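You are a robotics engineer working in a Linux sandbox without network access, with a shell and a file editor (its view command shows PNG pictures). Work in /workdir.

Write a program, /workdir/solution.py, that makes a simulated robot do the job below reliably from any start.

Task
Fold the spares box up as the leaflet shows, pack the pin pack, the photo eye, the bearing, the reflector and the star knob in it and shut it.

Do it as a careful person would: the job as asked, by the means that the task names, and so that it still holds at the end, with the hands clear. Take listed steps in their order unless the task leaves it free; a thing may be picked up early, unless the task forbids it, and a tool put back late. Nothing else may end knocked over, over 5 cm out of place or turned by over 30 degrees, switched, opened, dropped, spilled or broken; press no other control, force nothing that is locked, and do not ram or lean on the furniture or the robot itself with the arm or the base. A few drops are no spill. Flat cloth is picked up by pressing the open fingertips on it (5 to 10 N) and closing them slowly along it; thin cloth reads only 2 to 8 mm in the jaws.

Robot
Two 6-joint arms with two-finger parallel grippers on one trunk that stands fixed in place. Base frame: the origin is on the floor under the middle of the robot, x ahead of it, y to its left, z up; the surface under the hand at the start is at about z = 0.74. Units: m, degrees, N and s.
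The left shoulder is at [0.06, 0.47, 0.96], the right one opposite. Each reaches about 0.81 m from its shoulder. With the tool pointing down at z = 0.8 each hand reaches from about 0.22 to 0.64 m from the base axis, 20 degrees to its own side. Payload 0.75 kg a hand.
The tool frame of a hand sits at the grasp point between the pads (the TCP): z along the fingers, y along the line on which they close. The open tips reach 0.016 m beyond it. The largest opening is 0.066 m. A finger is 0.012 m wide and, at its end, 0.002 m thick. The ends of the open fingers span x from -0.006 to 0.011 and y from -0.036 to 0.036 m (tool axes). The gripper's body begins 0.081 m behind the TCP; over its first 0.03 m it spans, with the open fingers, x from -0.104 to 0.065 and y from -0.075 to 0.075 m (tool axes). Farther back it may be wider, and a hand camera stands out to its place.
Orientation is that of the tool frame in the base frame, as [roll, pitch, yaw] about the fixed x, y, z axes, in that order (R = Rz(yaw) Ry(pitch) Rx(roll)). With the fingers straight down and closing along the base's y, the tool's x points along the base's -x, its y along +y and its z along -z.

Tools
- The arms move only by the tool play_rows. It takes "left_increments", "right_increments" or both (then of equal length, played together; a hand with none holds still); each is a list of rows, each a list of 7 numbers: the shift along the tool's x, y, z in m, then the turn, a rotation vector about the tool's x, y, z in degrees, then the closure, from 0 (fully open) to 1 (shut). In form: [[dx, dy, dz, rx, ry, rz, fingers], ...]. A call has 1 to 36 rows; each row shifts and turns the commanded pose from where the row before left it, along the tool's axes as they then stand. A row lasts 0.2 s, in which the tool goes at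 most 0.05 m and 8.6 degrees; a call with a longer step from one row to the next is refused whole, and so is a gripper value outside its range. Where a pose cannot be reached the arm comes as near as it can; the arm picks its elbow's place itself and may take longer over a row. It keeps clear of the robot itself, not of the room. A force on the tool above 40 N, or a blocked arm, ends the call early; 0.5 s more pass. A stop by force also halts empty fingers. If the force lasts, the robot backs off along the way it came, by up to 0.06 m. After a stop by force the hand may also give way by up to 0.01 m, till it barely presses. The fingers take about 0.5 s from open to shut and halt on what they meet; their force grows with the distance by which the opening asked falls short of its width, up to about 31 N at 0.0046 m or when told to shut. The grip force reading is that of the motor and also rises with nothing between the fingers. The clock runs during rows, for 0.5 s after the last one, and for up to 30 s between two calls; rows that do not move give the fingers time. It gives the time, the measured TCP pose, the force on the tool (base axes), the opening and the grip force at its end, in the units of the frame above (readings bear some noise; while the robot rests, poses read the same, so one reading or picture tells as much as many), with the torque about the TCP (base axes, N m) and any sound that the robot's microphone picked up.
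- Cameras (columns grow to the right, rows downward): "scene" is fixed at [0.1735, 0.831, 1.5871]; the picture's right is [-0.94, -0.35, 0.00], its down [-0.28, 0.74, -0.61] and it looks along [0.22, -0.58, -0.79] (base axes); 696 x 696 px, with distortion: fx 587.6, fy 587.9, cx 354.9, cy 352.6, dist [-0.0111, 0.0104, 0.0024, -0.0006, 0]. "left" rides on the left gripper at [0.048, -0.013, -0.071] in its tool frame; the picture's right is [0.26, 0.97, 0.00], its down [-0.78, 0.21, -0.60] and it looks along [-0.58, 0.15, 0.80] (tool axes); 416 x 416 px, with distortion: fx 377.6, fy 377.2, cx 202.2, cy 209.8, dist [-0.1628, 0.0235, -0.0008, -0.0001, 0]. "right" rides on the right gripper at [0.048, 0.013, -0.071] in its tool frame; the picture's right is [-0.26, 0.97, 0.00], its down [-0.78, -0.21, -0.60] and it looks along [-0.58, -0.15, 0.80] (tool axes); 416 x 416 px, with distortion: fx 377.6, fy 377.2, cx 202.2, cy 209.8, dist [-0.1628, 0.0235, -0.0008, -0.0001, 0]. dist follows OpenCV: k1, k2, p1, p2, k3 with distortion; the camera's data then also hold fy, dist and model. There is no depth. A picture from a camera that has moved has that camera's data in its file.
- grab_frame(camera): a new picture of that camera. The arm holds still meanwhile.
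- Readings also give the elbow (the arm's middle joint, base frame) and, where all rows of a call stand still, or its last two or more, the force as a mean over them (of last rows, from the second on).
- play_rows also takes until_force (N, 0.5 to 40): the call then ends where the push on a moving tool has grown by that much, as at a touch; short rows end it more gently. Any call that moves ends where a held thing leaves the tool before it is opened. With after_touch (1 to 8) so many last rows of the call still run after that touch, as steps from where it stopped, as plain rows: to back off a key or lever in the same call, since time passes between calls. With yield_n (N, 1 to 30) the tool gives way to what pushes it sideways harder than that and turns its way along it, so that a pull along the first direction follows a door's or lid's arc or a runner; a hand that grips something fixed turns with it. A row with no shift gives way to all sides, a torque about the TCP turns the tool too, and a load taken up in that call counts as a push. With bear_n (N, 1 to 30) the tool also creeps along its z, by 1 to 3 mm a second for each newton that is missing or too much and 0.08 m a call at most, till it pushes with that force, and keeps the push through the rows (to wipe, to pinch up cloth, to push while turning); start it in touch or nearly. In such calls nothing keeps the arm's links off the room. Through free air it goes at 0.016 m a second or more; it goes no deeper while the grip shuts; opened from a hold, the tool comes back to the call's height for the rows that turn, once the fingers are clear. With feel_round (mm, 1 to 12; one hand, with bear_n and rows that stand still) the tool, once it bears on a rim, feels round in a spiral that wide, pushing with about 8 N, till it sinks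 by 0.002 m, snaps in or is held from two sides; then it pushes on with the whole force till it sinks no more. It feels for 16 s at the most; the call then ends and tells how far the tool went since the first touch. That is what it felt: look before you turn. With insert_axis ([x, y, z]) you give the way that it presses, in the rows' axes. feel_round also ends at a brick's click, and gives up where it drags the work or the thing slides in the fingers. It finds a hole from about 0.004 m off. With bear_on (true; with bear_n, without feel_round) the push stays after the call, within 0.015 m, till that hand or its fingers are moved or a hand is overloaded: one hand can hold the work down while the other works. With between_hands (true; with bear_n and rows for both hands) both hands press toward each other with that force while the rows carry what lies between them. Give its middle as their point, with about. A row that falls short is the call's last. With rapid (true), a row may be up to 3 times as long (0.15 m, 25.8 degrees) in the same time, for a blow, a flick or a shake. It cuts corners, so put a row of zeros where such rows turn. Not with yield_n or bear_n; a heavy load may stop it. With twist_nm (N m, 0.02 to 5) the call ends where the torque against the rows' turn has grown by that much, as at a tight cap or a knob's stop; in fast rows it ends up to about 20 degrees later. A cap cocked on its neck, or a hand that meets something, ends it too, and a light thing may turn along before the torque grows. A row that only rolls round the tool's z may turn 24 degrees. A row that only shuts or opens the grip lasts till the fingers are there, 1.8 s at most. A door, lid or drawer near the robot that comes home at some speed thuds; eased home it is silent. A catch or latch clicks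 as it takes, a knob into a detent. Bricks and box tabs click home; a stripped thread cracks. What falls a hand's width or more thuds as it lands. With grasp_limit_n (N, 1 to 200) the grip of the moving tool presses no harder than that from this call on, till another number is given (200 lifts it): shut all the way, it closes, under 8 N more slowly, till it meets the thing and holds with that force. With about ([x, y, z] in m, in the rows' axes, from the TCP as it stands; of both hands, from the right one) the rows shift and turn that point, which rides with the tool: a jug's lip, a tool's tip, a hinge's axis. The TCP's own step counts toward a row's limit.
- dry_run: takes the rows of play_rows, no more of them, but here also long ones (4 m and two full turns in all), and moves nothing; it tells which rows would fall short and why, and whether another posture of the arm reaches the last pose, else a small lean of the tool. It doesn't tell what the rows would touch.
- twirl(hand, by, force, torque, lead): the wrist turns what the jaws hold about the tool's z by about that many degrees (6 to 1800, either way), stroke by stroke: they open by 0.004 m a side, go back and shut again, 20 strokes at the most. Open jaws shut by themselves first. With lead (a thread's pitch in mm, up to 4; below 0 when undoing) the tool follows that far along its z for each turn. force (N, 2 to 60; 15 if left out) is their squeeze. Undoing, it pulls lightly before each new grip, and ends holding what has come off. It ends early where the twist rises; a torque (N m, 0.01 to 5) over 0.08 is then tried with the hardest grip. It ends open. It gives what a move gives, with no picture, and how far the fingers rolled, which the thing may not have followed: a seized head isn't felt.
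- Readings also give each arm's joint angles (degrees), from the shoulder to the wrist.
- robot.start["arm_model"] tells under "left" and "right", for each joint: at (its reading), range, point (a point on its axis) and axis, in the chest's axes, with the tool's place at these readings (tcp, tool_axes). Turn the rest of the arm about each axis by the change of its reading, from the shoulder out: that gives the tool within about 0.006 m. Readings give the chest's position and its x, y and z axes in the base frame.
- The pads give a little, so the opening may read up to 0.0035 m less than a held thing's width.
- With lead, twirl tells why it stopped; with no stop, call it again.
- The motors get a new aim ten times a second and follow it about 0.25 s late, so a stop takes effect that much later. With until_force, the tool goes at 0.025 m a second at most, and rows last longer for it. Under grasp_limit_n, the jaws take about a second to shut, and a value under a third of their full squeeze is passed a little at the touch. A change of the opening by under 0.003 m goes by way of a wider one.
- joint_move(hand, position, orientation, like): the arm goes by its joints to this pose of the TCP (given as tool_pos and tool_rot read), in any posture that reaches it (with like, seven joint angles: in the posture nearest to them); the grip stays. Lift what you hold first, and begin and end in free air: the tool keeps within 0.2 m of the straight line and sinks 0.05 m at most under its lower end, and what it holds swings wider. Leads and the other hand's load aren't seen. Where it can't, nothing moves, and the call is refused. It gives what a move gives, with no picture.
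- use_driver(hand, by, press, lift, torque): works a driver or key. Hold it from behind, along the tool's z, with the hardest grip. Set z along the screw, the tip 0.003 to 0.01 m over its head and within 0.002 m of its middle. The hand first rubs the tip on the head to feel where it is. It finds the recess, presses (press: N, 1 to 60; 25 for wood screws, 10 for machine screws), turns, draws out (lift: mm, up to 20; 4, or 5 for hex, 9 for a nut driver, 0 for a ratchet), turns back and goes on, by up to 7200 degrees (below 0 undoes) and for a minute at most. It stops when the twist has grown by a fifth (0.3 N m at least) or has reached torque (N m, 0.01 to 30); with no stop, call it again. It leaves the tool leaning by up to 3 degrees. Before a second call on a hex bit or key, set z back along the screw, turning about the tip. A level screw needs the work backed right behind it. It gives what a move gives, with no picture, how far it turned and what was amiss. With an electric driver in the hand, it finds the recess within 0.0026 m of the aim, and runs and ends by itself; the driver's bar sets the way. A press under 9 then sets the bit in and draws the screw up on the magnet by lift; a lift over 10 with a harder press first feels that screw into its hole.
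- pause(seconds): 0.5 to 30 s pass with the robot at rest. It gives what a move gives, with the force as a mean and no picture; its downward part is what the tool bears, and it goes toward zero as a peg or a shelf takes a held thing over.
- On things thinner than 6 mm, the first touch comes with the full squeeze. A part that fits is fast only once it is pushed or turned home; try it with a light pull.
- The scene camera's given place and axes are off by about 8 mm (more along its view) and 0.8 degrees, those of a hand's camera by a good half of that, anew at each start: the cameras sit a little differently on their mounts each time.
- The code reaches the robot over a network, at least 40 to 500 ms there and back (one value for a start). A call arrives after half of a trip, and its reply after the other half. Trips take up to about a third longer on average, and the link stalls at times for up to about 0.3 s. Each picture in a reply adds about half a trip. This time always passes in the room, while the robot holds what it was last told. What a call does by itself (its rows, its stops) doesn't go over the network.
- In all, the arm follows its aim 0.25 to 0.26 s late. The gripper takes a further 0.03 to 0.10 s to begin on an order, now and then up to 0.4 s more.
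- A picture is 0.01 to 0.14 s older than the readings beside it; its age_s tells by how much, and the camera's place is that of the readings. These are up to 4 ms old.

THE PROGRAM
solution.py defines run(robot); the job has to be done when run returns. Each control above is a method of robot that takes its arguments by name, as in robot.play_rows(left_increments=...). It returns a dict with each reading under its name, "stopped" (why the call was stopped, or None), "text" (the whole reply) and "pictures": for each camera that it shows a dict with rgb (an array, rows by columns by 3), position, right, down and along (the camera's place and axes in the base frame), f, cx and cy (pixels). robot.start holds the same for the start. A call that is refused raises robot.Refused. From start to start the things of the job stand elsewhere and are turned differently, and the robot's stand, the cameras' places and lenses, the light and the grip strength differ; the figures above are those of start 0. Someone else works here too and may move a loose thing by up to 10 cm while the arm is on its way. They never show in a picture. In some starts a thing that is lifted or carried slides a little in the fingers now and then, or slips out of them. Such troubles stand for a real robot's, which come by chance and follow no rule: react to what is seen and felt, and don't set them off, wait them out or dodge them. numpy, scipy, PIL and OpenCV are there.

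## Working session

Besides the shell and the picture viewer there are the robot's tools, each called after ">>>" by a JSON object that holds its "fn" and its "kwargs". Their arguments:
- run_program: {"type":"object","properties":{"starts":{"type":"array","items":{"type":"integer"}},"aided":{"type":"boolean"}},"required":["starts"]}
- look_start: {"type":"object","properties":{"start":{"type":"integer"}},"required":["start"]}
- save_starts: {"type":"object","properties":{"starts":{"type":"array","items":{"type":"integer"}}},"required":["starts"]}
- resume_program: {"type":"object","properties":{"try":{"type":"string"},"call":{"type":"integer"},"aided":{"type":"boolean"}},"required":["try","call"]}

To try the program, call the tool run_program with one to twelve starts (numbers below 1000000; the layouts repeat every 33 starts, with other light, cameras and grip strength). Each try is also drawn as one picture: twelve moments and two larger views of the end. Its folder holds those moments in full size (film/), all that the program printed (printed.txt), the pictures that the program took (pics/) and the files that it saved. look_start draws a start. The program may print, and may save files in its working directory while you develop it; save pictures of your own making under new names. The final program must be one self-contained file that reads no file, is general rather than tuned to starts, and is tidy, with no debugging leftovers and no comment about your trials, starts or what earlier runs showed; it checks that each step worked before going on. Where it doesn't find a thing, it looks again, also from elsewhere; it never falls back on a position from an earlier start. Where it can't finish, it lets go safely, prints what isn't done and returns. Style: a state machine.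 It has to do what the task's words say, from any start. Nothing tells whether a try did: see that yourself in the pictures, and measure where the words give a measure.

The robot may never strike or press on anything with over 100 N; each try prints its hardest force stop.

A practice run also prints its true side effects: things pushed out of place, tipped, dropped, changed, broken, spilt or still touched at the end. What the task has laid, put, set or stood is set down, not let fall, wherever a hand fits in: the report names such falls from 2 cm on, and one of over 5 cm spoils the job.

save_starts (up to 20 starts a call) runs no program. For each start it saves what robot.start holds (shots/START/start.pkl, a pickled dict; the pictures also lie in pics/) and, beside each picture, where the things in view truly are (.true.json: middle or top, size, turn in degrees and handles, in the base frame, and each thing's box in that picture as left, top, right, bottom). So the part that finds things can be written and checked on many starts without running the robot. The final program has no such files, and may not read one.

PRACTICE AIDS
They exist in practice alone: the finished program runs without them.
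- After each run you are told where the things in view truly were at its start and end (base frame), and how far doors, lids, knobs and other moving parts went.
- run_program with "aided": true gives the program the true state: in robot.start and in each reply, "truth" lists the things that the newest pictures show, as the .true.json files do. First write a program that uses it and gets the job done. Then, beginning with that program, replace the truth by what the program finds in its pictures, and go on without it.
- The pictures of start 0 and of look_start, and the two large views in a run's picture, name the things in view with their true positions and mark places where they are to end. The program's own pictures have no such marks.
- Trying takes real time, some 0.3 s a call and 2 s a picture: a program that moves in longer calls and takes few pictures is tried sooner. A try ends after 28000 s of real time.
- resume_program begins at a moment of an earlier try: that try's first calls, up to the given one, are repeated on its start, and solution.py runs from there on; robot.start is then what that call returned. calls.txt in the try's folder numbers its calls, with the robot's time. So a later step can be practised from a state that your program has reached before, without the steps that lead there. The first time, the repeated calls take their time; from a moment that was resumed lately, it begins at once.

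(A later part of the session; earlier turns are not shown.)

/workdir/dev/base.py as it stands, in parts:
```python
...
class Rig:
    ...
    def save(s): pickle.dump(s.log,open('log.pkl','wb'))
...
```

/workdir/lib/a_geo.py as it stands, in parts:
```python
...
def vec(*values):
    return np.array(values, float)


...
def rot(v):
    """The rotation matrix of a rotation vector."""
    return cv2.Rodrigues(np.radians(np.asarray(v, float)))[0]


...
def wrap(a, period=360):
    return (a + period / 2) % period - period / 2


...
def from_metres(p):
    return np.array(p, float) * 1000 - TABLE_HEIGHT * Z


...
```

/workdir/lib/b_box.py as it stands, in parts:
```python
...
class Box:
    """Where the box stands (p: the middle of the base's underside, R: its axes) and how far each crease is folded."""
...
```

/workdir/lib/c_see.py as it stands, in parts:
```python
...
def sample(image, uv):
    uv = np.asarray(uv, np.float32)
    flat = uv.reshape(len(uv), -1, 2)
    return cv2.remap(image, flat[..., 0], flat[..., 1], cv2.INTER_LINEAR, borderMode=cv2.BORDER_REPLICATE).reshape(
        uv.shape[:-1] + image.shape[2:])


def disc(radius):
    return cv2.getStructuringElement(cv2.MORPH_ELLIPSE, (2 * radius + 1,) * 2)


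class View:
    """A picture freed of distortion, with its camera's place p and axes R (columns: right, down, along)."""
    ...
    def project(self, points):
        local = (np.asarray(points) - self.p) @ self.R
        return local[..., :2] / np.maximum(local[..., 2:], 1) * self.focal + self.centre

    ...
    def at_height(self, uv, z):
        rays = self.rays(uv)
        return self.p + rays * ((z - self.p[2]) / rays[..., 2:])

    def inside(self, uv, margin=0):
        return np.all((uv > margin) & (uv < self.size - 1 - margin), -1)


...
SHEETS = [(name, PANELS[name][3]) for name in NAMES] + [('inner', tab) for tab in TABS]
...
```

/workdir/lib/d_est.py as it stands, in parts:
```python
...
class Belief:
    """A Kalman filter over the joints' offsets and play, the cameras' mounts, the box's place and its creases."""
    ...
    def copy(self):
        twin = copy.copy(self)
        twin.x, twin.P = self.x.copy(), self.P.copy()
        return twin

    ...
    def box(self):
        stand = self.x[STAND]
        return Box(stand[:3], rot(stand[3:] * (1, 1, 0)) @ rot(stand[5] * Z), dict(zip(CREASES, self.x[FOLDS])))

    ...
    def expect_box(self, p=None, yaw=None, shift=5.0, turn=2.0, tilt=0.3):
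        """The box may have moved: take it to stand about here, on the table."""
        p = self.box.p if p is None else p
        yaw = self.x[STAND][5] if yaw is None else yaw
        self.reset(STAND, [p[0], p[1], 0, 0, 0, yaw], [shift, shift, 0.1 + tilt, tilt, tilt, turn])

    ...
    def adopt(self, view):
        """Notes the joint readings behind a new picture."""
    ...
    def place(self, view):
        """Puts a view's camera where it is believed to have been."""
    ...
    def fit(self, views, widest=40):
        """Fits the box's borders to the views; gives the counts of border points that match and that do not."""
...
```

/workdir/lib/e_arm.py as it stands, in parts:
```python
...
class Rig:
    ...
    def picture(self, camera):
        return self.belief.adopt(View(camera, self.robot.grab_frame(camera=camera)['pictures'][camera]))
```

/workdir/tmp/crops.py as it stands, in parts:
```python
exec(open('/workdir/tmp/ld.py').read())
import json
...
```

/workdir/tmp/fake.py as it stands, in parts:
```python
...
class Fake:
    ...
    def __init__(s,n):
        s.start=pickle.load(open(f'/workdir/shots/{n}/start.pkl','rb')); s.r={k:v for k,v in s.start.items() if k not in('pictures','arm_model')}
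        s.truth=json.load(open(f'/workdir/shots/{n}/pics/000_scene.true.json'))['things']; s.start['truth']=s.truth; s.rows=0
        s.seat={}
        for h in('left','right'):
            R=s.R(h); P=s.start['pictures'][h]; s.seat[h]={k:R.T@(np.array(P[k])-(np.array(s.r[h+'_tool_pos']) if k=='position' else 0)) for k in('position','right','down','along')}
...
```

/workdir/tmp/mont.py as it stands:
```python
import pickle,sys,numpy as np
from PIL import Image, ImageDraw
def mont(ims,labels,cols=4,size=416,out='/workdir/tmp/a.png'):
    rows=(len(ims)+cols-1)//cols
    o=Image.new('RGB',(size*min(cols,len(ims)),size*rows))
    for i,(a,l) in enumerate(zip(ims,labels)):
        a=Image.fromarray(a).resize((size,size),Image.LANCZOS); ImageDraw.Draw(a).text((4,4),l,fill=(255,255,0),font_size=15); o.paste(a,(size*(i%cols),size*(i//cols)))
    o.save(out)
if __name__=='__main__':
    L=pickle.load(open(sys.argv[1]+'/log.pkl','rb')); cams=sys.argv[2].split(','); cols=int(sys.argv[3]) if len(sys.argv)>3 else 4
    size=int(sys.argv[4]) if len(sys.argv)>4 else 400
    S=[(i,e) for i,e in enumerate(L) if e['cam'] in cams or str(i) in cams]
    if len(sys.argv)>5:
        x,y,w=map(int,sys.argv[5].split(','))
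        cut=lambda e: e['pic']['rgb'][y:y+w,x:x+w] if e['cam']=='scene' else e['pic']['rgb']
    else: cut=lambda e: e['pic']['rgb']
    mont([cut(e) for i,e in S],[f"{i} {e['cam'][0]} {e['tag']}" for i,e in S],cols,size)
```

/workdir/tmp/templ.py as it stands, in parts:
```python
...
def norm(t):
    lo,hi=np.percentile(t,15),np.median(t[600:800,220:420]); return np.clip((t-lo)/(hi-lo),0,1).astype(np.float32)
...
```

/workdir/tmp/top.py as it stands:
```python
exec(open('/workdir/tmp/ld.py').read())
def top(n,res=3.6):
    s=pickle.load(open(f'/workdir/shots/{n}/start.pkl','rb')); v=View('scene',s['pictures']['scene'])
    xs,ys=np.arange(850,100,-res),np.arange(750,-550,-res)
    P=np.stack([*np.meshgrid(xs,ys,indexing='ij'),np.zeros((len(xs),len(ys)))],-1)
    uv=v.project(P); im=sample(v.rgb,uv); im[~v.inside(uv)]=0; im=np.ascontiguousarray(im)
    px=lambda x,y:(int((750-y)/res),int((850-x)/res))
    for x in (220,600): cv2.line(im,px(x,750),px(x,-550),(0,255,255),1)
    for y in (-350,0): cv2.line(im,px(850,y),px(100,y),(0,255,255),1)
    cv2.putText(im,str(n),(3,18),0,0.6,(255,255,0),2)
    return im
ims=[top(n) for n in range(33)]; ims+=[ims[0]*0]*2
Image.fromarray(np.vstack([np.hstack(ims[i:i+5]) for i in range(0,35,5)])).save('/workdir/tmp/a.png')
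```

```bash
cd /workdir && python tmp/top.py && python - <<'E'
import pickle,json,numpy as np
for n in range(33):
    s=pickle.load(open(f'shots/{n}/start.pkl','rb')); P=s['pictures']['scene']
    T={t['name']:t for t in json.load(open(f'shots/{n}/pics/000_scene.true.json'))['things']}
    b=T.get('spares box',{'centre':[0,0,0],'yaw':0})
    print(n,'cam',np.round(np.array(P['position'])*1000).astype(int),'f',round(P['f']),'box',[round(c*1000) for c in b['centre'][:2]],round(b['yaw']),' '.join(f"{k[:3]}({T[k]['centre'][0]*1000:.0f},{T[k]['centre'][1]*1000:.0f})" for k in('pin pack','photo eye','bearing','reflector','star knob') if k in T),[k for k in T if not k.startswith('spares') and k not in('pin pack','photo eye','bearing','reflector','star knob')])
E
```

```text
0 cam [ 174  831 1587] f 588 box [439, 421] -176 pin(587,-20) pho(301,8) bea(299,-185) ref(555,72) sta(346,77) []
1 cam [  87  938 1556] f 565 box [429, 360] 48 pin(542,-42) pho(369,0) bea(393,90) ref(550,62) sta(269,86) []
2 cam [ 171  883 1599] f 629 box [368, 387] -2 pin(563,-45) pho(362,-99) bea(375,86) ref(520,165) sta(475,26) []
3 cam [ 231  940 1425] f 682 box [397, 282] -20 pin(423,-139) pho(506,-60) bea(578,-203) ref(572,19) sta(427,3) []
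4 cam [ 150 1482 1898] f 931 box [376, 266] -20 pin(409,-298) pho(289,7) bea(549,-149) ref(356,-171) sta(423,-37) []
5 cam [ -32 -450 1875] f 931 box [390, 252] -12 pin(293,-69) pho(428,16) ref(452,-184) sta(420,-85) []
6 cam [ -48 -416 1509] f 683 box [335, 202] 12 pin(364,-47) pho(297,-210) bea(462,-95) ref(551,-54) sta(436,-239) []
7 cam [-129 1065 1639] f 931 box [463, 306] 20 pin(358,54) pho(530,-134) bea(476,-2) ref(552,105) sta(447,-80) []
8 cam [-304 1020 2268] f 931 box [416, 326] -1 pin(518,-130) pho(273,-93) bea(495,24) ref(583,39) sta(406,-22) []
9 cam [ 176  794 1561] f 632 box [413, 278] 33 pin(576,44) pho(584,-82) bea(470,-212) ref(382,-74) sta(302,14) []
10 cam [  109 -1069  1210] f 931 box [405, 284] 56 pin(302,92) pho(432,-182) bea(612,-69) ref(299,6) sta(461,-96) []
11 cam [-165 -616 1843] f 908 box [340, 233] 7 pin(343,-52) pho(372,-308) bea(594,-253) ref(337,-169) sta(467,23) []
12 cam [ 148 1037 1390] f 670 box [310, 341] 25 pin(540,111) pho(587,-12) bea(399,2) ref(364,106) sta(484,-111) ['leaflet']
13 cam [ 111  842 1451] f 724 box [393, 298] -36 pin(318,-165) pho(442,-198) bea(437,-85) ref(328,-22) sta(542,-84) []
14 cam [ 102 -178 1626] f 694 box [414, 350] -4 pin(369,97) pho(289,21) bea(412,-18) ref(272,136) sta(627,235) []
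15 cam [-101 -319 1505] f 778 box [363, 205] -5 pin(397,-115) pho(593,-128) bea(351,3) ref(478,2) sta(284,-83) []
16 cam [ 200  901 1448] f 684 box [387, 267] 26 pin(595,-81) pho(297,-46) bea(480,-213) ref(396,-14) sta(483,-110) []
17 cam [-303 -599 2150] f 931 box [481, 377] -18 pin(522,-100) pho(488,15) bea(371,17) ref(563,81) sta(473,118) []
18 cam [ 150 1009 1432] f 744 box [406, 321] 34 pin(412,48) pho(530,126) bea(596,-59) ref(405,-30) sta(290,70) []
19 cam [ 165 1547 1864] f 931 box [475, 309] 49 pin(308,-49) pho(418,-160) bea(400,1) ref(498,-82) sta(578,-26) []
20 cam [ 208  798 1463] f 694 box [351, 315] 158 pin(444,-174) pho(457,-299) bea(324,-124) ref(486,-84) sta(559,3) []
21 cam [ 342  977 1395] f 679 box [440, 325] -1 pin(334,-22) pho(471,-23) bea(422,-224) ref(532,-161) sta(477,75) []
22 cam [  43  896 1382] f 610 box [456, 224] 2 pin(437,-100) pho(308,-103) bea(596,-124) ref(361,-8) sta(273,113) []
23 cam [ 413  736 1445] f 680 box [423, 61] -30 pin(469,-227) pho(317,-235) bea(641,-274) ref(327,-158) sta(569,-169) []
24 cam [ 329  879 1415] f 648 box [425, 226] 3 pin(324,-62) pho(321,-162) bea(546,-243) ref(521,12) sta(459,-23) []
25 cam [  17  991 1390] f 670 box [329, 401] 3 pin(514,-89) pho(438,27) bea(472,122) ref(387,165) sta(317,108) []
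26 cam [ 233  805 1544] f 552 box [337, 229] -8 pin(302,-147) pho(324,-74) bea(504,-186) ref(485,-28) sta(563,-112) ['inert cartridge', 'pierced side plate', 'grooved rubber pad']
27 cam [-136 1232 1553] f 840 box [402, 381] -30 pin(491,71) pho(347,66) bea(273,136) ref(296,-79) sta(617,175) []
28 cam [  86 -526 1601] f 698 box [353, 171] 12 pin(604,-255) pho(325,-156) bea(278,-279) ref(362,-74) sta(448,-54) []
29 cam [-236 1018 2249] f 931 box [501, 313] -14 pin(498,-214) pho(456,74) bea(332,-50) ref(576,-175) sta(410,-79) []
30 cam [ 137  972 1357] f 635 box [333, 295] 10 pin(345,14) pho(539,-107) bea(399,-58) ref(534,69) sta(477,-42) []
31 cam [ 219 1301 1508] f 931 box [409, 270] -12 pin(464,-107) pho(319,-23) bea(560,-153) ref(452,30) sta(312,52) []
32 cam [ 181 1305 1572] f 931 box [408, 334] -16 pin(487,109) pho(512,15) bea(316,-85) ref(491,-163) sta(392,-18) []
```

View /workdir/tmp/a.png

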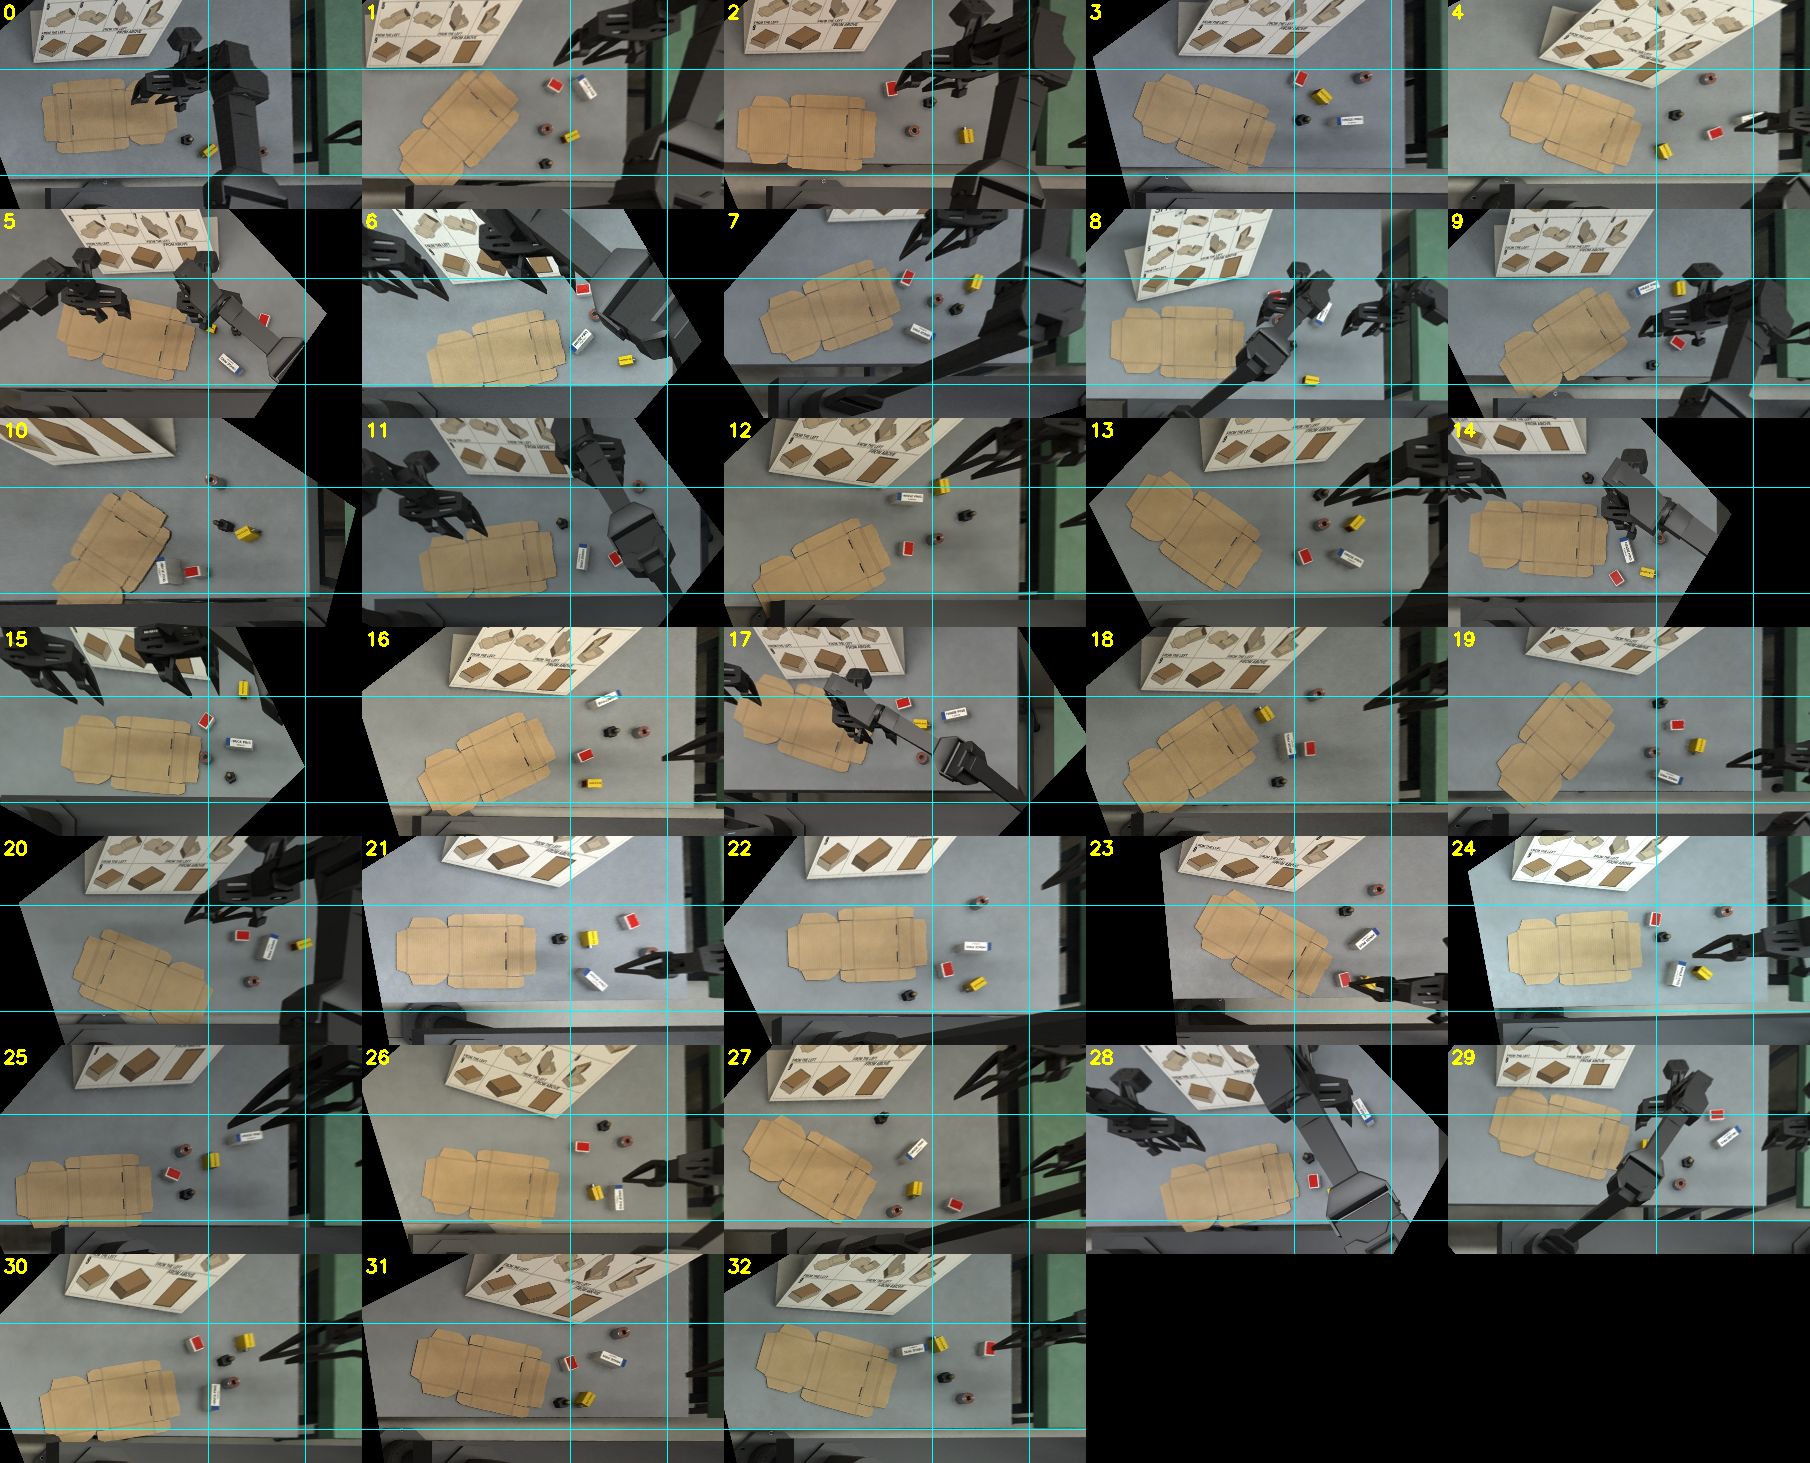

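```bash
cd /workdir && cp -r lib lib_old && cat > lib/g_find.py <<'E'


# ---------------------------------------------------------------- finding things on the table

class Raster:
    """A level grid of points: rows run along x and columns along y."""

    def __init__(self, low, high, step, z=0.0):
        self.low, self.step, self.z = np.array(low[:2], float), step, z
        x, y = np.meshgrid(*[np.arange(low[k], high[k] + step / 2, step) for k in (0, 1)], indexing='ij')
        self.points = np.stack([x, y, np.full_like(x, z)], -1)

    def of(self, view, image):
        """An image as it falls on the grid; 0 outside the picture."""
        uv = view.project(self.points)
        values = sample(image, uv)
        values[~view.inside(uv, 1)] = 0
        return values

    def shadow(self, view, solids):
        """The cells that convex solids cover as the camera sees them."""
        mask = np.zeros(self.points.shape[:2], np.uint8)
        for solid in solids:
            cells = (view.at_height(view.project(solid), self.z)[:, :2] - self.low) / self.step
            cv2.fillConvexPoly(mask, cv2.convexHull(np.round(cells[:, ::-1] * 8).astype(np.int32)), 1, cv2.LINE_8, 3)
        return mask.astype(np.float32)


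def around(p, radius, step, z=0.0):
    radius = step * np.ceil(radius / step)
    return Raster(p - radius, p + radius, step, z)


def peak_of(scores, raster):
    """The highest score, and its place to a fraction of a cell."""
    i, j = np.unravel_index(scores.argmax(), scores.shape)
    p = raster.points[i, j].copy()
    if 0 < i < scores.shape[0] - 1 and 0 < j < scores.shape[1] - 1:
        for axis, (a, b, c) in enumerate((scores[i - 1:i + 2, j], scores[i, j - 1:j + 2])):
            p[axis] += raster.step * (a - c) / min(2 * (a - 2 * b + c), -1e-9)
    return float(scores[i, j]), p * (1, 1, 0)


def search_box(view, box):
    """The places and headings, best first, at which the box as it is folded covers most card in a picture."""
    area = Raster((-150, -600), (1000, 1000), 5)
    tan, seen = area.of(view, view.tan), area.of(view, 1 - view.hidden)
    middle = (np.abs(area.points[..., 0] - 420) < 150) & (np.abs(area.points[..., 1] - 150) < 400) & (seen > 0.5)
    limit = np.percentile(tan[middle], [25, 96]).mean()
    card = (np.clip((tan - limit) / 0.03, -1, 1) * seen - 0.1 * (1 - seen)).astype(np.float32)
    found = []
    for yaw in range(-180, 180, 4):
        frames = Box(box.p, rot(yaw * Z), box.fold).frames()
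        sheets = [np.c_[outline, np.zeros(len(outline))] @ frames[name][0].T + frames[name][1] for name, outline in SHEETS]
        shape = around(box.p, 340, 5).shadow(view, sheets)
        found.append((*peak_of(cv2.filter2D(card, -1, shape, borderType=cv2.BORDER_CONSTANT) / shape.sum(), area), yaw))
    peaks = [f for k, f in enumerate(found) if f[0] >= max(found[k - 1][0], found[(k + 1) % len(found)][0])]
    return sorted(peaks, key=lambda f: -f[0])


class Table:
    """The table's near edge and right end, and the leaflet that stands on it, from a scene picture."""

    def __init__(self, view):
        area = Raster((130, -520), (900, 800), 2)
        colour = np.log(cv2.GaussianBlur(area.of(view, view.soft), (0, 0), 1.2) + 20)
        seen = cv2.erode(area.of(view, 1 + 0 * view.hidden), disc(6)) > 0.5
        x, y = area.points[:, 0, 0], area.points[0, :, 1]
        span = (y > -200) & (y < 550)
        self.near = self.edge(colour[:, span], seen[:, span], x, 320, 295)
        span = (x > self.near + 20) & (x < 650)
        self.right = self.edge(colour[span].swapaxes(0, 1), seen[span].T, y, -170, -210)
        light = colour.min(2)
        ground = np.median(light[np.ix_((x > 330) & (x < 600), (y > -200) & (y < 550))])
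        white = cv2.morphologyEx(((light > ground + 0.2) & (x[:, None] > 470)).astype(np.uint8), cv2.MORPH_OPEN, disc(2))
        count, labels, stats, _ = cv2.connectedComponentsWithStats(white)
        sheet = np.isin(labels, [k for k in range(1, count) if stats[k, cv2.CC_STAT_AREA] > 1200]) & (y > self.right)
        self.front = np.array([(x[sheet[:, j].argmax()], y[j], 0) for j in range(0, len(y), 8) if sheet[:, j].any()]).reshape(-1, 3)
        self.leaflet = np.concatenate([self.front + vec(0.3 * z, 0, z) for z in range(0, 330, 25)]
                                      + [self.front + vec(back, 0, 20) for back in range(25, 200, 25)])

    @staticmethod
    def edge(colour, seen, along, start, otherwise):
        """Going down the first axis from a start, the first line that runs right across."""
        change = np.ma.masked_array(colour[4:] - colour[:-4], np.repeat(~seen[2:-2, :, None], 3, 2))
        strength = np.linalg.norm(np.ma.median(change, axis=1).filled(0), axis=1) * (seen[2:-2].mean(1) > 0.2)
        lines = [at for k, at in enumerate(along[2:-2]) if at < start and strength[k] > 0.06
                 and strength[k] >= strength[max(0, k - 3):k + 4].max()]
        if lines:
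            return max(lines)
        return min(otherwise, along[seen.mean(1) > 0.3].min() + 20)

    def margin(self, points):
        """How far points lie inside the table's edges."""
        return np.minimum(points[..., 0] - self.near, points[..., 1] - self.right)
E
cat > tmp/t_find.py <<'E'
exec(open('/workdir/tmp/ld.py').read())
import json
ims=[]
for n in range(33):
    s=pickle.load(open(f'/workdir/shots/{n}/start.pkl','rb')); B=Belief(s); v=B.adopt(View('scene',s['pictures']['scene']))
    T={t['name']:t for t in json.load(open(f'/workdir/shots/{n}/pics/000_scene.true.json'))['things']}['spares box']
    t0=time.process_time(); f=search_box(v,Box(vec(400,280,0),np.eye(3))); t1=time.process_time(); tb=Table(v); t2=time.process_time()
    ms=[]
    for sc,p,yaw in f[:2]:
        c=B.copy(); c.expect_box(p,yaw,10,3); ms.append(c.fit([v]))
    B.place(v)
    print(n,f'{f[0][0]:.2f} {f[1][0]:.2f}',(f[0][1]-from_metres(T['centre']))[:2],wrap(f[0][2]-T['yaw']),ms,tb.near,tb.right,f'{t1-t0:.2f} {t2-t1:.2f} {time.process_time()-t2:.2f}')
    res=3.6; xs,ys=np.arange(850,100,-res),np.arange(750,-550,-res)
    P=np.stack([*np.meshgrid(xs,ys,indexing='ij'),np.zeros((len(xs),len(ys)))],-1)
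    uv=v.project(P); im=sample(v.rgb,uv); im[~v.inside(uv)]=0; im=np.ascontiguousarray(im)
    px=lambda x,y:(int((750-y)/res),int((850-x)/res))
    cv2.line(im,px(tb.near,750),px(tb.near,-550),(0,255,255),1); cv2.line(im,px(850,tb.right),px(100,tb.right),(0,255,255),1)
    for p in tb.front: cv2.circle(im,px(*p[:2]),2,(255,0,255),-1)
    cv2.putText(im,str(n),(3,18),0,0.6,(255,255,0),2); ims.append(im)
ims+=[ims[0]*0]*2
Image.fromarray(np.vstack([np.hstack(ims[i:i+5]) for i in range(0,35,5)])).save('/workdir/tmp/a.png')
E
python tmp/t_find.py
```

```text
0 0.78 0.73 [-3.6 -0.9] 0.0 [(512, 10), (126, 395)] 212.0 -178.0 0.41 0.11 0.56
1 0.86 0.80 [-6.3  4. ] 0.0 [(474, 104), (150, 420)] 202.0 -202.0 0.42 0.09 0.50
2 0.97 0.92 [4.1 2.3] -2.0 [(500, 70), (118, 448)] 262.0 -412.0 0.51 0.07 0.52
3 0.97 0.89 [-10.1 -17. ] 0.0 [(557, 76), (136, 499)] 250.0 -396.0 0.49 0.07 0.52
4 0.96 0.88 [ 12.8 -15.5] 0.0 [(515, 51), (169, 398)] 226.0 -444.0 0.44 0.09 0.67
5 0.79 0.75 [ -3.4 -19.5] 0.0 [(452, 28), (137, 374)] 204.0 -338.0 0.40 0.08 0.69
6 0.82 0.75 [2.1 1. ] 0.0 [(444, 156), (157, 443)] 210.0 -368.0 0.57 0.11 0.51
7 0.97 0.88 [38.6  5.2] 0.0 [(537, 97), (129, 499)] 294.0 -320.0 0.42 0.08 0.53
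8 0.86 0.80 [-49.9  26.2] -3.0 [(511, 9), (144, 399)] 166.0 -320.0 0.44 0.15 0.55
9 0.86 0.81 [-16.    4.3] -1.0 [(514, 64), (107, 494)] 250.0 -382.0 0.44 0.13 0.58
10 0.88 0.83 [-6.7 29.7] 0.0 [(380, 43), (205, 165)] 200.0 -362.0 0.43 0.14 0.59
11 0.88 0.84 [-3.7 -0.5] 1.0 [(406, 49), (135, 334)] 208.0 -468.0 0.48 0.13 0.52
12 0.76 0.72 [11.4  3. ] -1.0 [(415, 103), (126, 407)] 222.0 -314.0 0.48 0.10 0.59
13 0.99 0.92 [16.1 14.3] 0.0 [(570, 65), (129, 506)] 224.0 -482.0 0.52 0.09 0.61
14 0.97 0.88 [1.8 9.3] 0.0 [(596, 32), (143, 471)] 212.0 -216.0 0.39 0.08 0.50
15 0.96 0.90 [27.5  7.4] 1.0 [(568, 69), (142, 491)] 242.0 -270.0 0.49 0.12 0.54
16 0.90 0.84 [ -9.4 -20.9] -2.0 [(534, 88), (121, 497)] 206.0 -448.0 0.54 0.10 0.53
17 0.71 0.69 [ 4.  24.3] -2.0 [(381, 101), (147, 287)] 262.0 -304.0 0.56 0.07 0.47
18 0.94 0.88 [-0.   1.6] -2.0 [(505, 98), (126, 492)] 214.0 -376.0 0.56 0.08 0.51
19 0.88 0.83 [-1.2 16.4] -1.0 [(510, 28), (160, 391)] 264.0 -380.0 0.52 0.07 0.69
20 0.92 0.87 [ -1.2 -16.3] 2.0 [(531, 56), (141, 436)] 214.0 -390.0 0.46 0.09 0.61
21 0.98 0.91 [ -2.8 -12.4] 1.0 [(571, 64), (119, 523)] 256.0 -412.0 0.42 0.08 0.52
22 0.96 0.89 [  6.7 -16.2] 2.0 [(510, 48), (159, 440)] 212.0 -458.0 0.51 0.10 0.49
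23 0.94 0.87 [ 9.6 -3.6] 2.0 [(558, 76), (139, 496)] 272.0 -500.0 0.48 0.12 0.55
24 0.87 0.81 [23.6  6.1] 1.0 [(575, 57), (144, 494)] 240.0 -400.0 0.45 0.13 0.59
25 0.93 0.88 [ -7.2 -16.1] 1.0 [(422, 83), (132, 412)] 202.0 -288.0 0.44 0.13 0.63
26 0.89 0.83 [-4.5 -4. ] 0.0 [(557, 75), (149, 451)] 214.0 -416.0 0.42 0.13 0.59
27 0.85 0.81 [-25.8   4.5] 2.0 [(542, 29), (168, 401)] 194.0 -240.0 0.61 0.10 0.53
28 0.92 0.87 [-8.6 -2.4] 0.0 [(485, 73), (144, 391)] 204.0 -516.0 0.41 0.07 0.51
29 0.94 0.87 [ 18.8 -25. ] -2.0 [(549, 7), (156, 410)] 276.0 -398.0 0.51 0.09 0.48
30 0.94 0.88 [-12.4  -1.5] -2.0 [(500, 103), (151, 457)] 196.0 -324.0 0.53 0.09 0.50
31 0.93 0.85 [ 4.8 -7.2] 0.0 [(548, 82), (145, 491)] 266.0 -440.0 0.54 0.09 0.52
32 0.95 0.87 [ 11.  -12.2] 0.0 [(534, 97), (152, 481)] 226.0 -284.0 0.54 0.08 0.50
```

View /workdir/tmp/a.png

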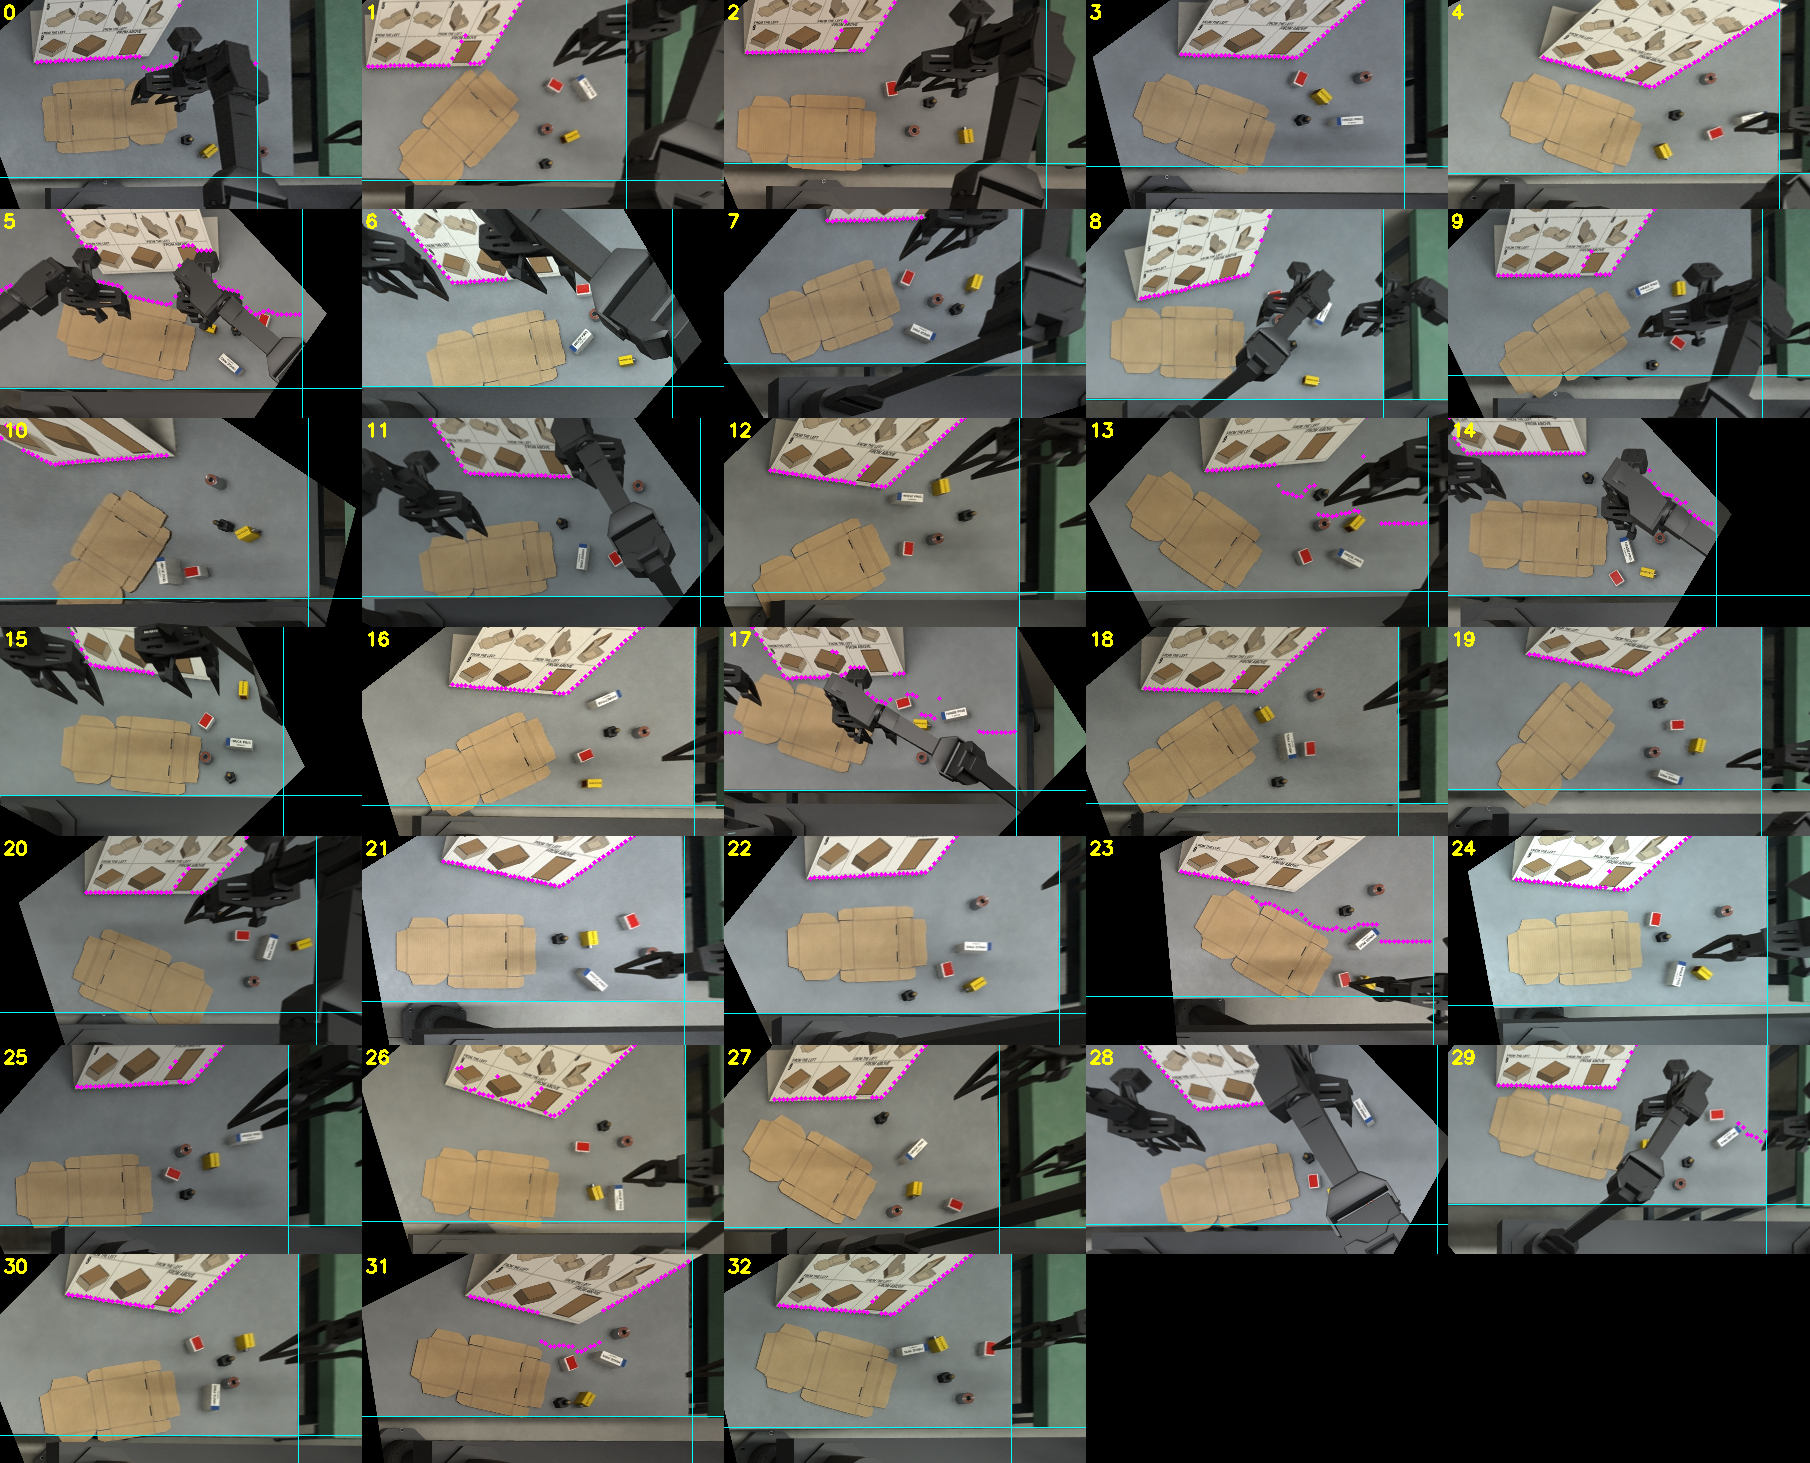

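```bash
cd /workdir && python - <<'E'
s=open('lib/g_find.py').read()
a=s.index("        light = colour.min(2)"); b=s.index("        self.leaflet = ")
s=s[:a]+'''        light = colour.min(2)
        middle = np.ix_((x > 330) & (x < 520), (y > -200) & (y < 550))
        smooth = cv2.connectedComponents((cv2.morphologyEx(light, cv2.MORPH_GRADIENT, disc(2)) < 0.06).astype(np.uint8))[1]
        bare = np.isin(smooth, 1 + np.flatnonzero(np.bincount(smooth[middle].ravel())[1:] > 1000))
        white = (light > np.median(light[middle]) + 0.2) & ~bare & (x[:, None] > 470) & (y > self.right)
        _, labels, stats, _ = cv2.connectedComponentsWithStats(cv2.morphologyEx(white.astype(np.uint8), cv2.MORPH_OPEN, disc(3)))
        sheet = np.isin(labels, 1 + np.flatnonzero(stats[1:, cv2.CC_STAT_AREA] > 1200))
        sheet = cv2.morphologyEx(sheet.astype(np.uint8), cv2.MORPH_CLOSE, disc(30)) > 0
        self.front = np.array([(x[sheet[:, j].argmax()], y[j], 0) for j in range(0, len(y), 8) if sheet[:, j].any()]).reshape(-1, 3)
'''+s[b:]
open('lib/g_find.py','w').write(s)
s=open('tmp/t_find.py').read()
s=s.replace("f=search_box(v,Box(vec(400,280,0),np.eye(3)));","f=[];").replace("    print(n,","    0 and print(n,").replace("res=3.6","res=5.5").replace("ims+=[ims[0]*0]*2","ims+=[ims[0]*0]*3").replace("i+5]) for i in range(0,35,5)","i+6]) for i in range(0,36,6)")
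open('tmp/t_find2.py','w').write(s)
E
python tmp/t_find2.py
```

```text
(no output)
```

View /workdir/tmp/a.png

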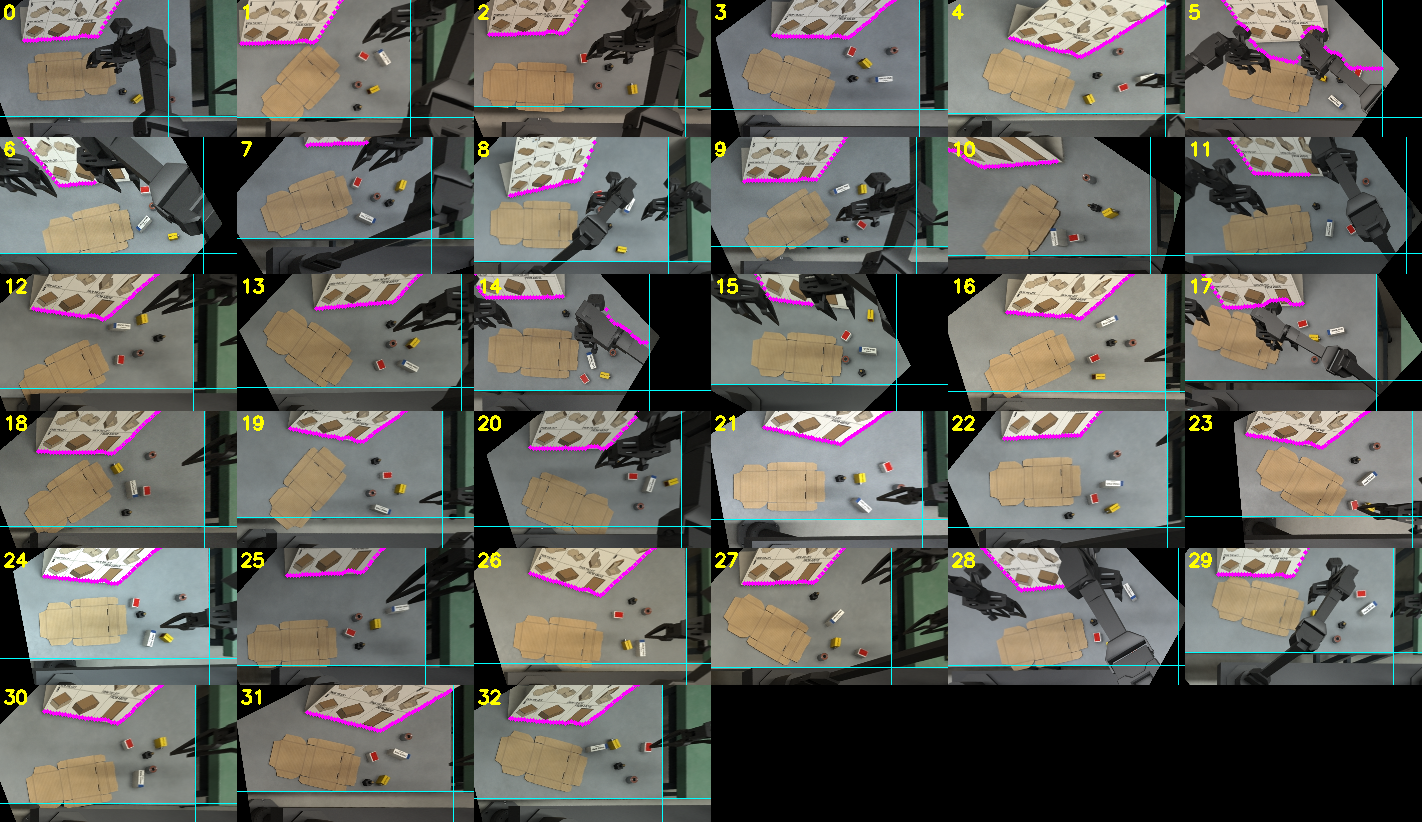

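```bash
cd /workdir && cat runs/*/printed.txt | grep MSG | sed 's/.*MSG#[0-9]* //; s/[-0-9.]\+/N/g' | cut -c1-150 | sort | uniq -c | sort -rn | head -24; cat runs/060_start31/printed.txt | cut -c1-230; grep -v "^cal" runs/052_start31/printed.txt | cut -c1-200 | head -30; python -c "
import pickle;L=pickle.load(open('runs/052_start31/log.pkl','rb'));print(L[-1]['last'].keys())"
```

```text
     48 left hand out of reach, approached as far as the arm can: row N (row N: the arm would meet the robot's body; short by N m and N degrees)
     14 stopped in row N (left hand): the force on the tool passed its limit at N N (the readings are from after the stop); the commanded pose is now the meas
      8 stopped in row N (left hand): the held thing left the tool; the commanded pose is now the measured one
      8 right joints allow a turn about the tool's z of: [N, N]
      4 stopped in row N (right hand): the force on the tool passed its limit at N N (the readings are from after the stop); the commanded pose is now the mea
      2 left hand out of reach, approached as far as the arm can: row N (row N: joint N at its end (N is at the shoulder); short by N m and N degrees)
      1 heard: click, click
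      1   MSG stopped in row N (left hand): the force on the tool passed its limit at N N (the readings are from after the stop); the commanded pose is now th
#693 leaning: [375, 9, 741] y0 t0 front=89.5 inner=99.0 lid=50.9 back=90.6 flap=43.8 wing-=98.7 side-=91.0 side+=88.6 | l p[-4.4 57.8 61.6] o64.0 f1 F[-5  6  5] | r p[  0.4 -80.3  38.2] o0.0 f6 F[-2 -3  2]
[2.6 1.1 1.5] [ 3.1 -5.4 -5.8]
#696 leaning: [375, 9, 741] y0 t0 lid=52.3 | l p[-2.6 57.6 59.8] o64.0 f0 F[-7  5  5] | r p[  0.5 -80.2  38.2] o0.0 f6 F[-3 -3  1]
CHECK leaning at call 697
(50, 49)
#700 over: [376, 9, 741] y-1 t0  | l p[-3.2 55.6 60.3] o63.6 f0 F[-5  5  4] | r p[ -1.6 -47.7 172.3] o49.6 f0 F[ -6 -12  -2]
[1.5 2.2 1.7] [ 0.  -0.5 -0.7]
#703 68: [376, 8, 741] y0 t0 flap=49.0 lid=68.4 | l p[-2.4 55.7 59.9] o63.6 f0 F[-4  3  2] | r p[ -1.5 -66.8  94.2] o39.6 f1 F[ 0  3 -4]
#705 touch: [376, 8, 741] y0 t0  | l p[-2.5 55.3 60.2] o64.0 f1 F[-1  2 -1] | r p[ -1.4 -67.   94.5] o39.6 f0 F[ 0  2 -4]
(45, 50)
#708 folded: [374, 3, 741] y-1 t0 flap=128.3 lid=59.9 top=79.9 | l p[-6.2 50.7 63. ] o64.0 f1 F[-2  5 -3] | r p[ -6.2 -34.1  90.7] o40.0 f1 F[-4 -9  3]
-5.404524558760805 [ 7.7 -3.3  1.8] [-2.3 -0.4 -2. ]
#710 insisted: [372, -2, 741] y-1 t0 flap=123.1 lid=66.5 | l p[-10.3  46.3  64.5] o64.0 f0 F[-1  3 -3] | r p[ -7.7 -46.3  81. ] o40.4 f2 F[3 6 0]
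-4.407590606499497 [4.8 3.4 4.3] [-3.5 -6.8  2.7]
#712 insisted: [373, -4, 741] y0 t0 flap=108.6 lid=69.8 | l p[-10.8  44.5  64.9] o63.6 f0 F[ 3 -1 -5] | r p[ -4.8 -57.4  78.5] o40.4 f2 F[2 7 0]
CHECK folded at call 713
#715 80: [374, -5, 741] y0 t0 flap=96.1 lid=78.1 | l p[-10.9  44.   65.5] o63.6 f0 F[ 3 -2 -4] | r p[  0.2 -68.2  65.8] o39.6 f0 F[-4 -6  3]
#717 84: [374, -5, 741] y0 t0 flap=90.9 back=87.8 lid=87.3 | l p[-3.  50.6 65.2] o63.6 f0 F[1 0 0] | r p[  1.2 -69.9  57. ] o45.6 f1 F[-3 -8  2]
#719 91: [374, -5, 741] y0 t0 flap=88.5 back=90.7 lid=91.8 side+=89.6 | l p[-3.1 50.8 65. ] o63.6 f0 F[ 0 -2  1] | r p[ -0.4 -77.2  47. ] o57.2 f0 F[-3 -7  6]
#720 : [374, -5, 741] y0 t0 
CHECK shut at call 721
#724 right off: [374, -5, 741] y0 t0 back=87.9 lid=94.3 flap=85.5 | l p[-3.3 51.6 63.7] o63.6 f0 F[-1  0  1] | r p[  0.7 -72.  120.9] o57.2 f0 F[ 1 -1 -5]
#726 left off: [374, -5, 741] y0 t0 
#728 later: [374, -5, 741] y0 t0 
#565 c: [364, 15, 741] y0 t0 top=65.6 inner=38.7 front=84.0 front ear-=88.7 front ear+=88.7 side+=84.8 side-=84.8 back ear+=-8.5 back ear-=-13.4 | r p[ -2.2 -75.9  43.6] o26.0 f2 F[-1 -3 12]
#567 c2: [364, 15, 741] y0 t0 top=85.9 inner=38.8 front=85.7 front ear-=89.3 front ear+=89.3 side+=89.2 side-=89.2 back ear+=-8.5 back ear-=-13.4 | r p[ -2.2 -75.3  37.4] o26.0 f2 F[-3 -2 10]
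#569 d: [364, 15, 741] y0 t0 top=96.8 inner=39.7 front=87.9 front ear-=89.6 front ear+=89.5 side+=90.0 side-=89.9 back ear+=-8.5 back ear-=-13.4 | r p[ -3.2 -68.6  22. ] o40.4 f1 F[-5 -8  6]
#571 e: [364, 15, 741] y0 t0 inner=50.1 front=88.3 top=97.5 front ear-=89.5 front ear+=89.5 side+=90.0 side-=90.0 back ear+=-8.5 back ear-=-13.4 | r p[ -1.9 -64.7  10.8] o31.6 f2 F[1 1 7]
CHECK low at call 572
#574 f: [364, 15, 741] y0 t0 inner=92.2 front=88.8 top=76.6 front ear-=89.6 front ear+=89.5 side+=88.6 side-=88.3 back ear+=-8.5 back ear-=-13.4 | r p[ -2.8 -71.6   7.5] o16.8 f22 F[2 4 0]
#576 pull 6: [364, 15, 741] y0 t0 inner=108.7 front=89.9 top=71.5 front ear-=89.6 front ear+=89.6 side+=88.3 side-=88.3 back ear+=-8.5 back ear-=-13.4 | r p[ -2.6 -75.1   7.8] o8.4 f16 F[ 1  2 -3]
#578 pull 12: [364, 15, 742] y0 t0 inner=108.7 front=89.9 top=71.5 front ear-=89.6 front ear+=89.6 side+=88.3 side-=88.3 back ear+=-8.5 back ear-=-13.4 | r p[ -2.5 -75.1   7.9] o8.4 f16 F[-3 -4 -9]
#580 pull 18: [364, 15, 742] y0 t0 inner=108.7 front=89.9 top=71.5 front ear-=89.6 front ear+=89.6 side+=88.3 side-=88.3 back ear+=-8.5 back ear-=-13.4 | r p[ -2.1 -75.3   8.4] o8.4 f16 F[ -4  -7 -12]
#582 pull 0: [365, 15, 741] y0 t0 inner=108.6 front=89.9 top=71.6 front ear-=89.6 front ear+=89.6 side+=88.4 side-=88.4 back ear+=-8.5 back ear-=-13.4 | r p[ -1.3 -74.9   7.8] o8.4 f16 F[4 9 0]
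#584 pull -10: [365, 15, 741] y0 t0 inner=107.7 front=89.9 top=72.5 front ear-=89.6 front ear+=89.6 side+=88.4 side-=88.4 back ear+=-8.5 back ear-=-13.4 | r p[ -1.2 -74.9   7.6] o8.4 f17 F[-3 -3 14]
  MSG#585 heard: click, click
#586 pull -20: [365, 15, 741] y0 t0 front=89.6 inner=100.1 top=80.4 front ear-=89.6 front ear+=89.6 side+=88.7 side-=88.7 back ear+=-8.5 back ear-=-13.4 | r p[ -1.1 -74.9   6.9] o8.4 f17 F[-1 -1 21]
#588 released: [365, 15, 741] y0 t0 top=80.0 inner=99.0 front=89.4 front ear-=89.6 front ear+=89.6 side+=88.7 side-=88.7 back ear+=-8.5 back ear-=-13.4
#593 front: [365, 15, 741] y0 t0 top=80.0 front=89.4 front ear-=89.6 inner=99.0 front ear+=89.6 side-=88.7 side+=88.7
CHECK front at call 594
dict_keys(['stopped', 'time', 'left_tool_pos', 'left_tool_rot', 'left_contact_force', 'left_wrist_torque', 'left_opening', 'left_finger_force', 'left_joint angles', 'left_elbow', 'right_tool_pos', 'right_tool_rot', 'right_contact_force', 'right_wrist_torque', 'right_opening', 'right_finger_force', 'right_joint angles', 'right_elbow', "left joints allow a turn about the tool's z of", 'chest position', 'chest axes', 'stops so far'])
```

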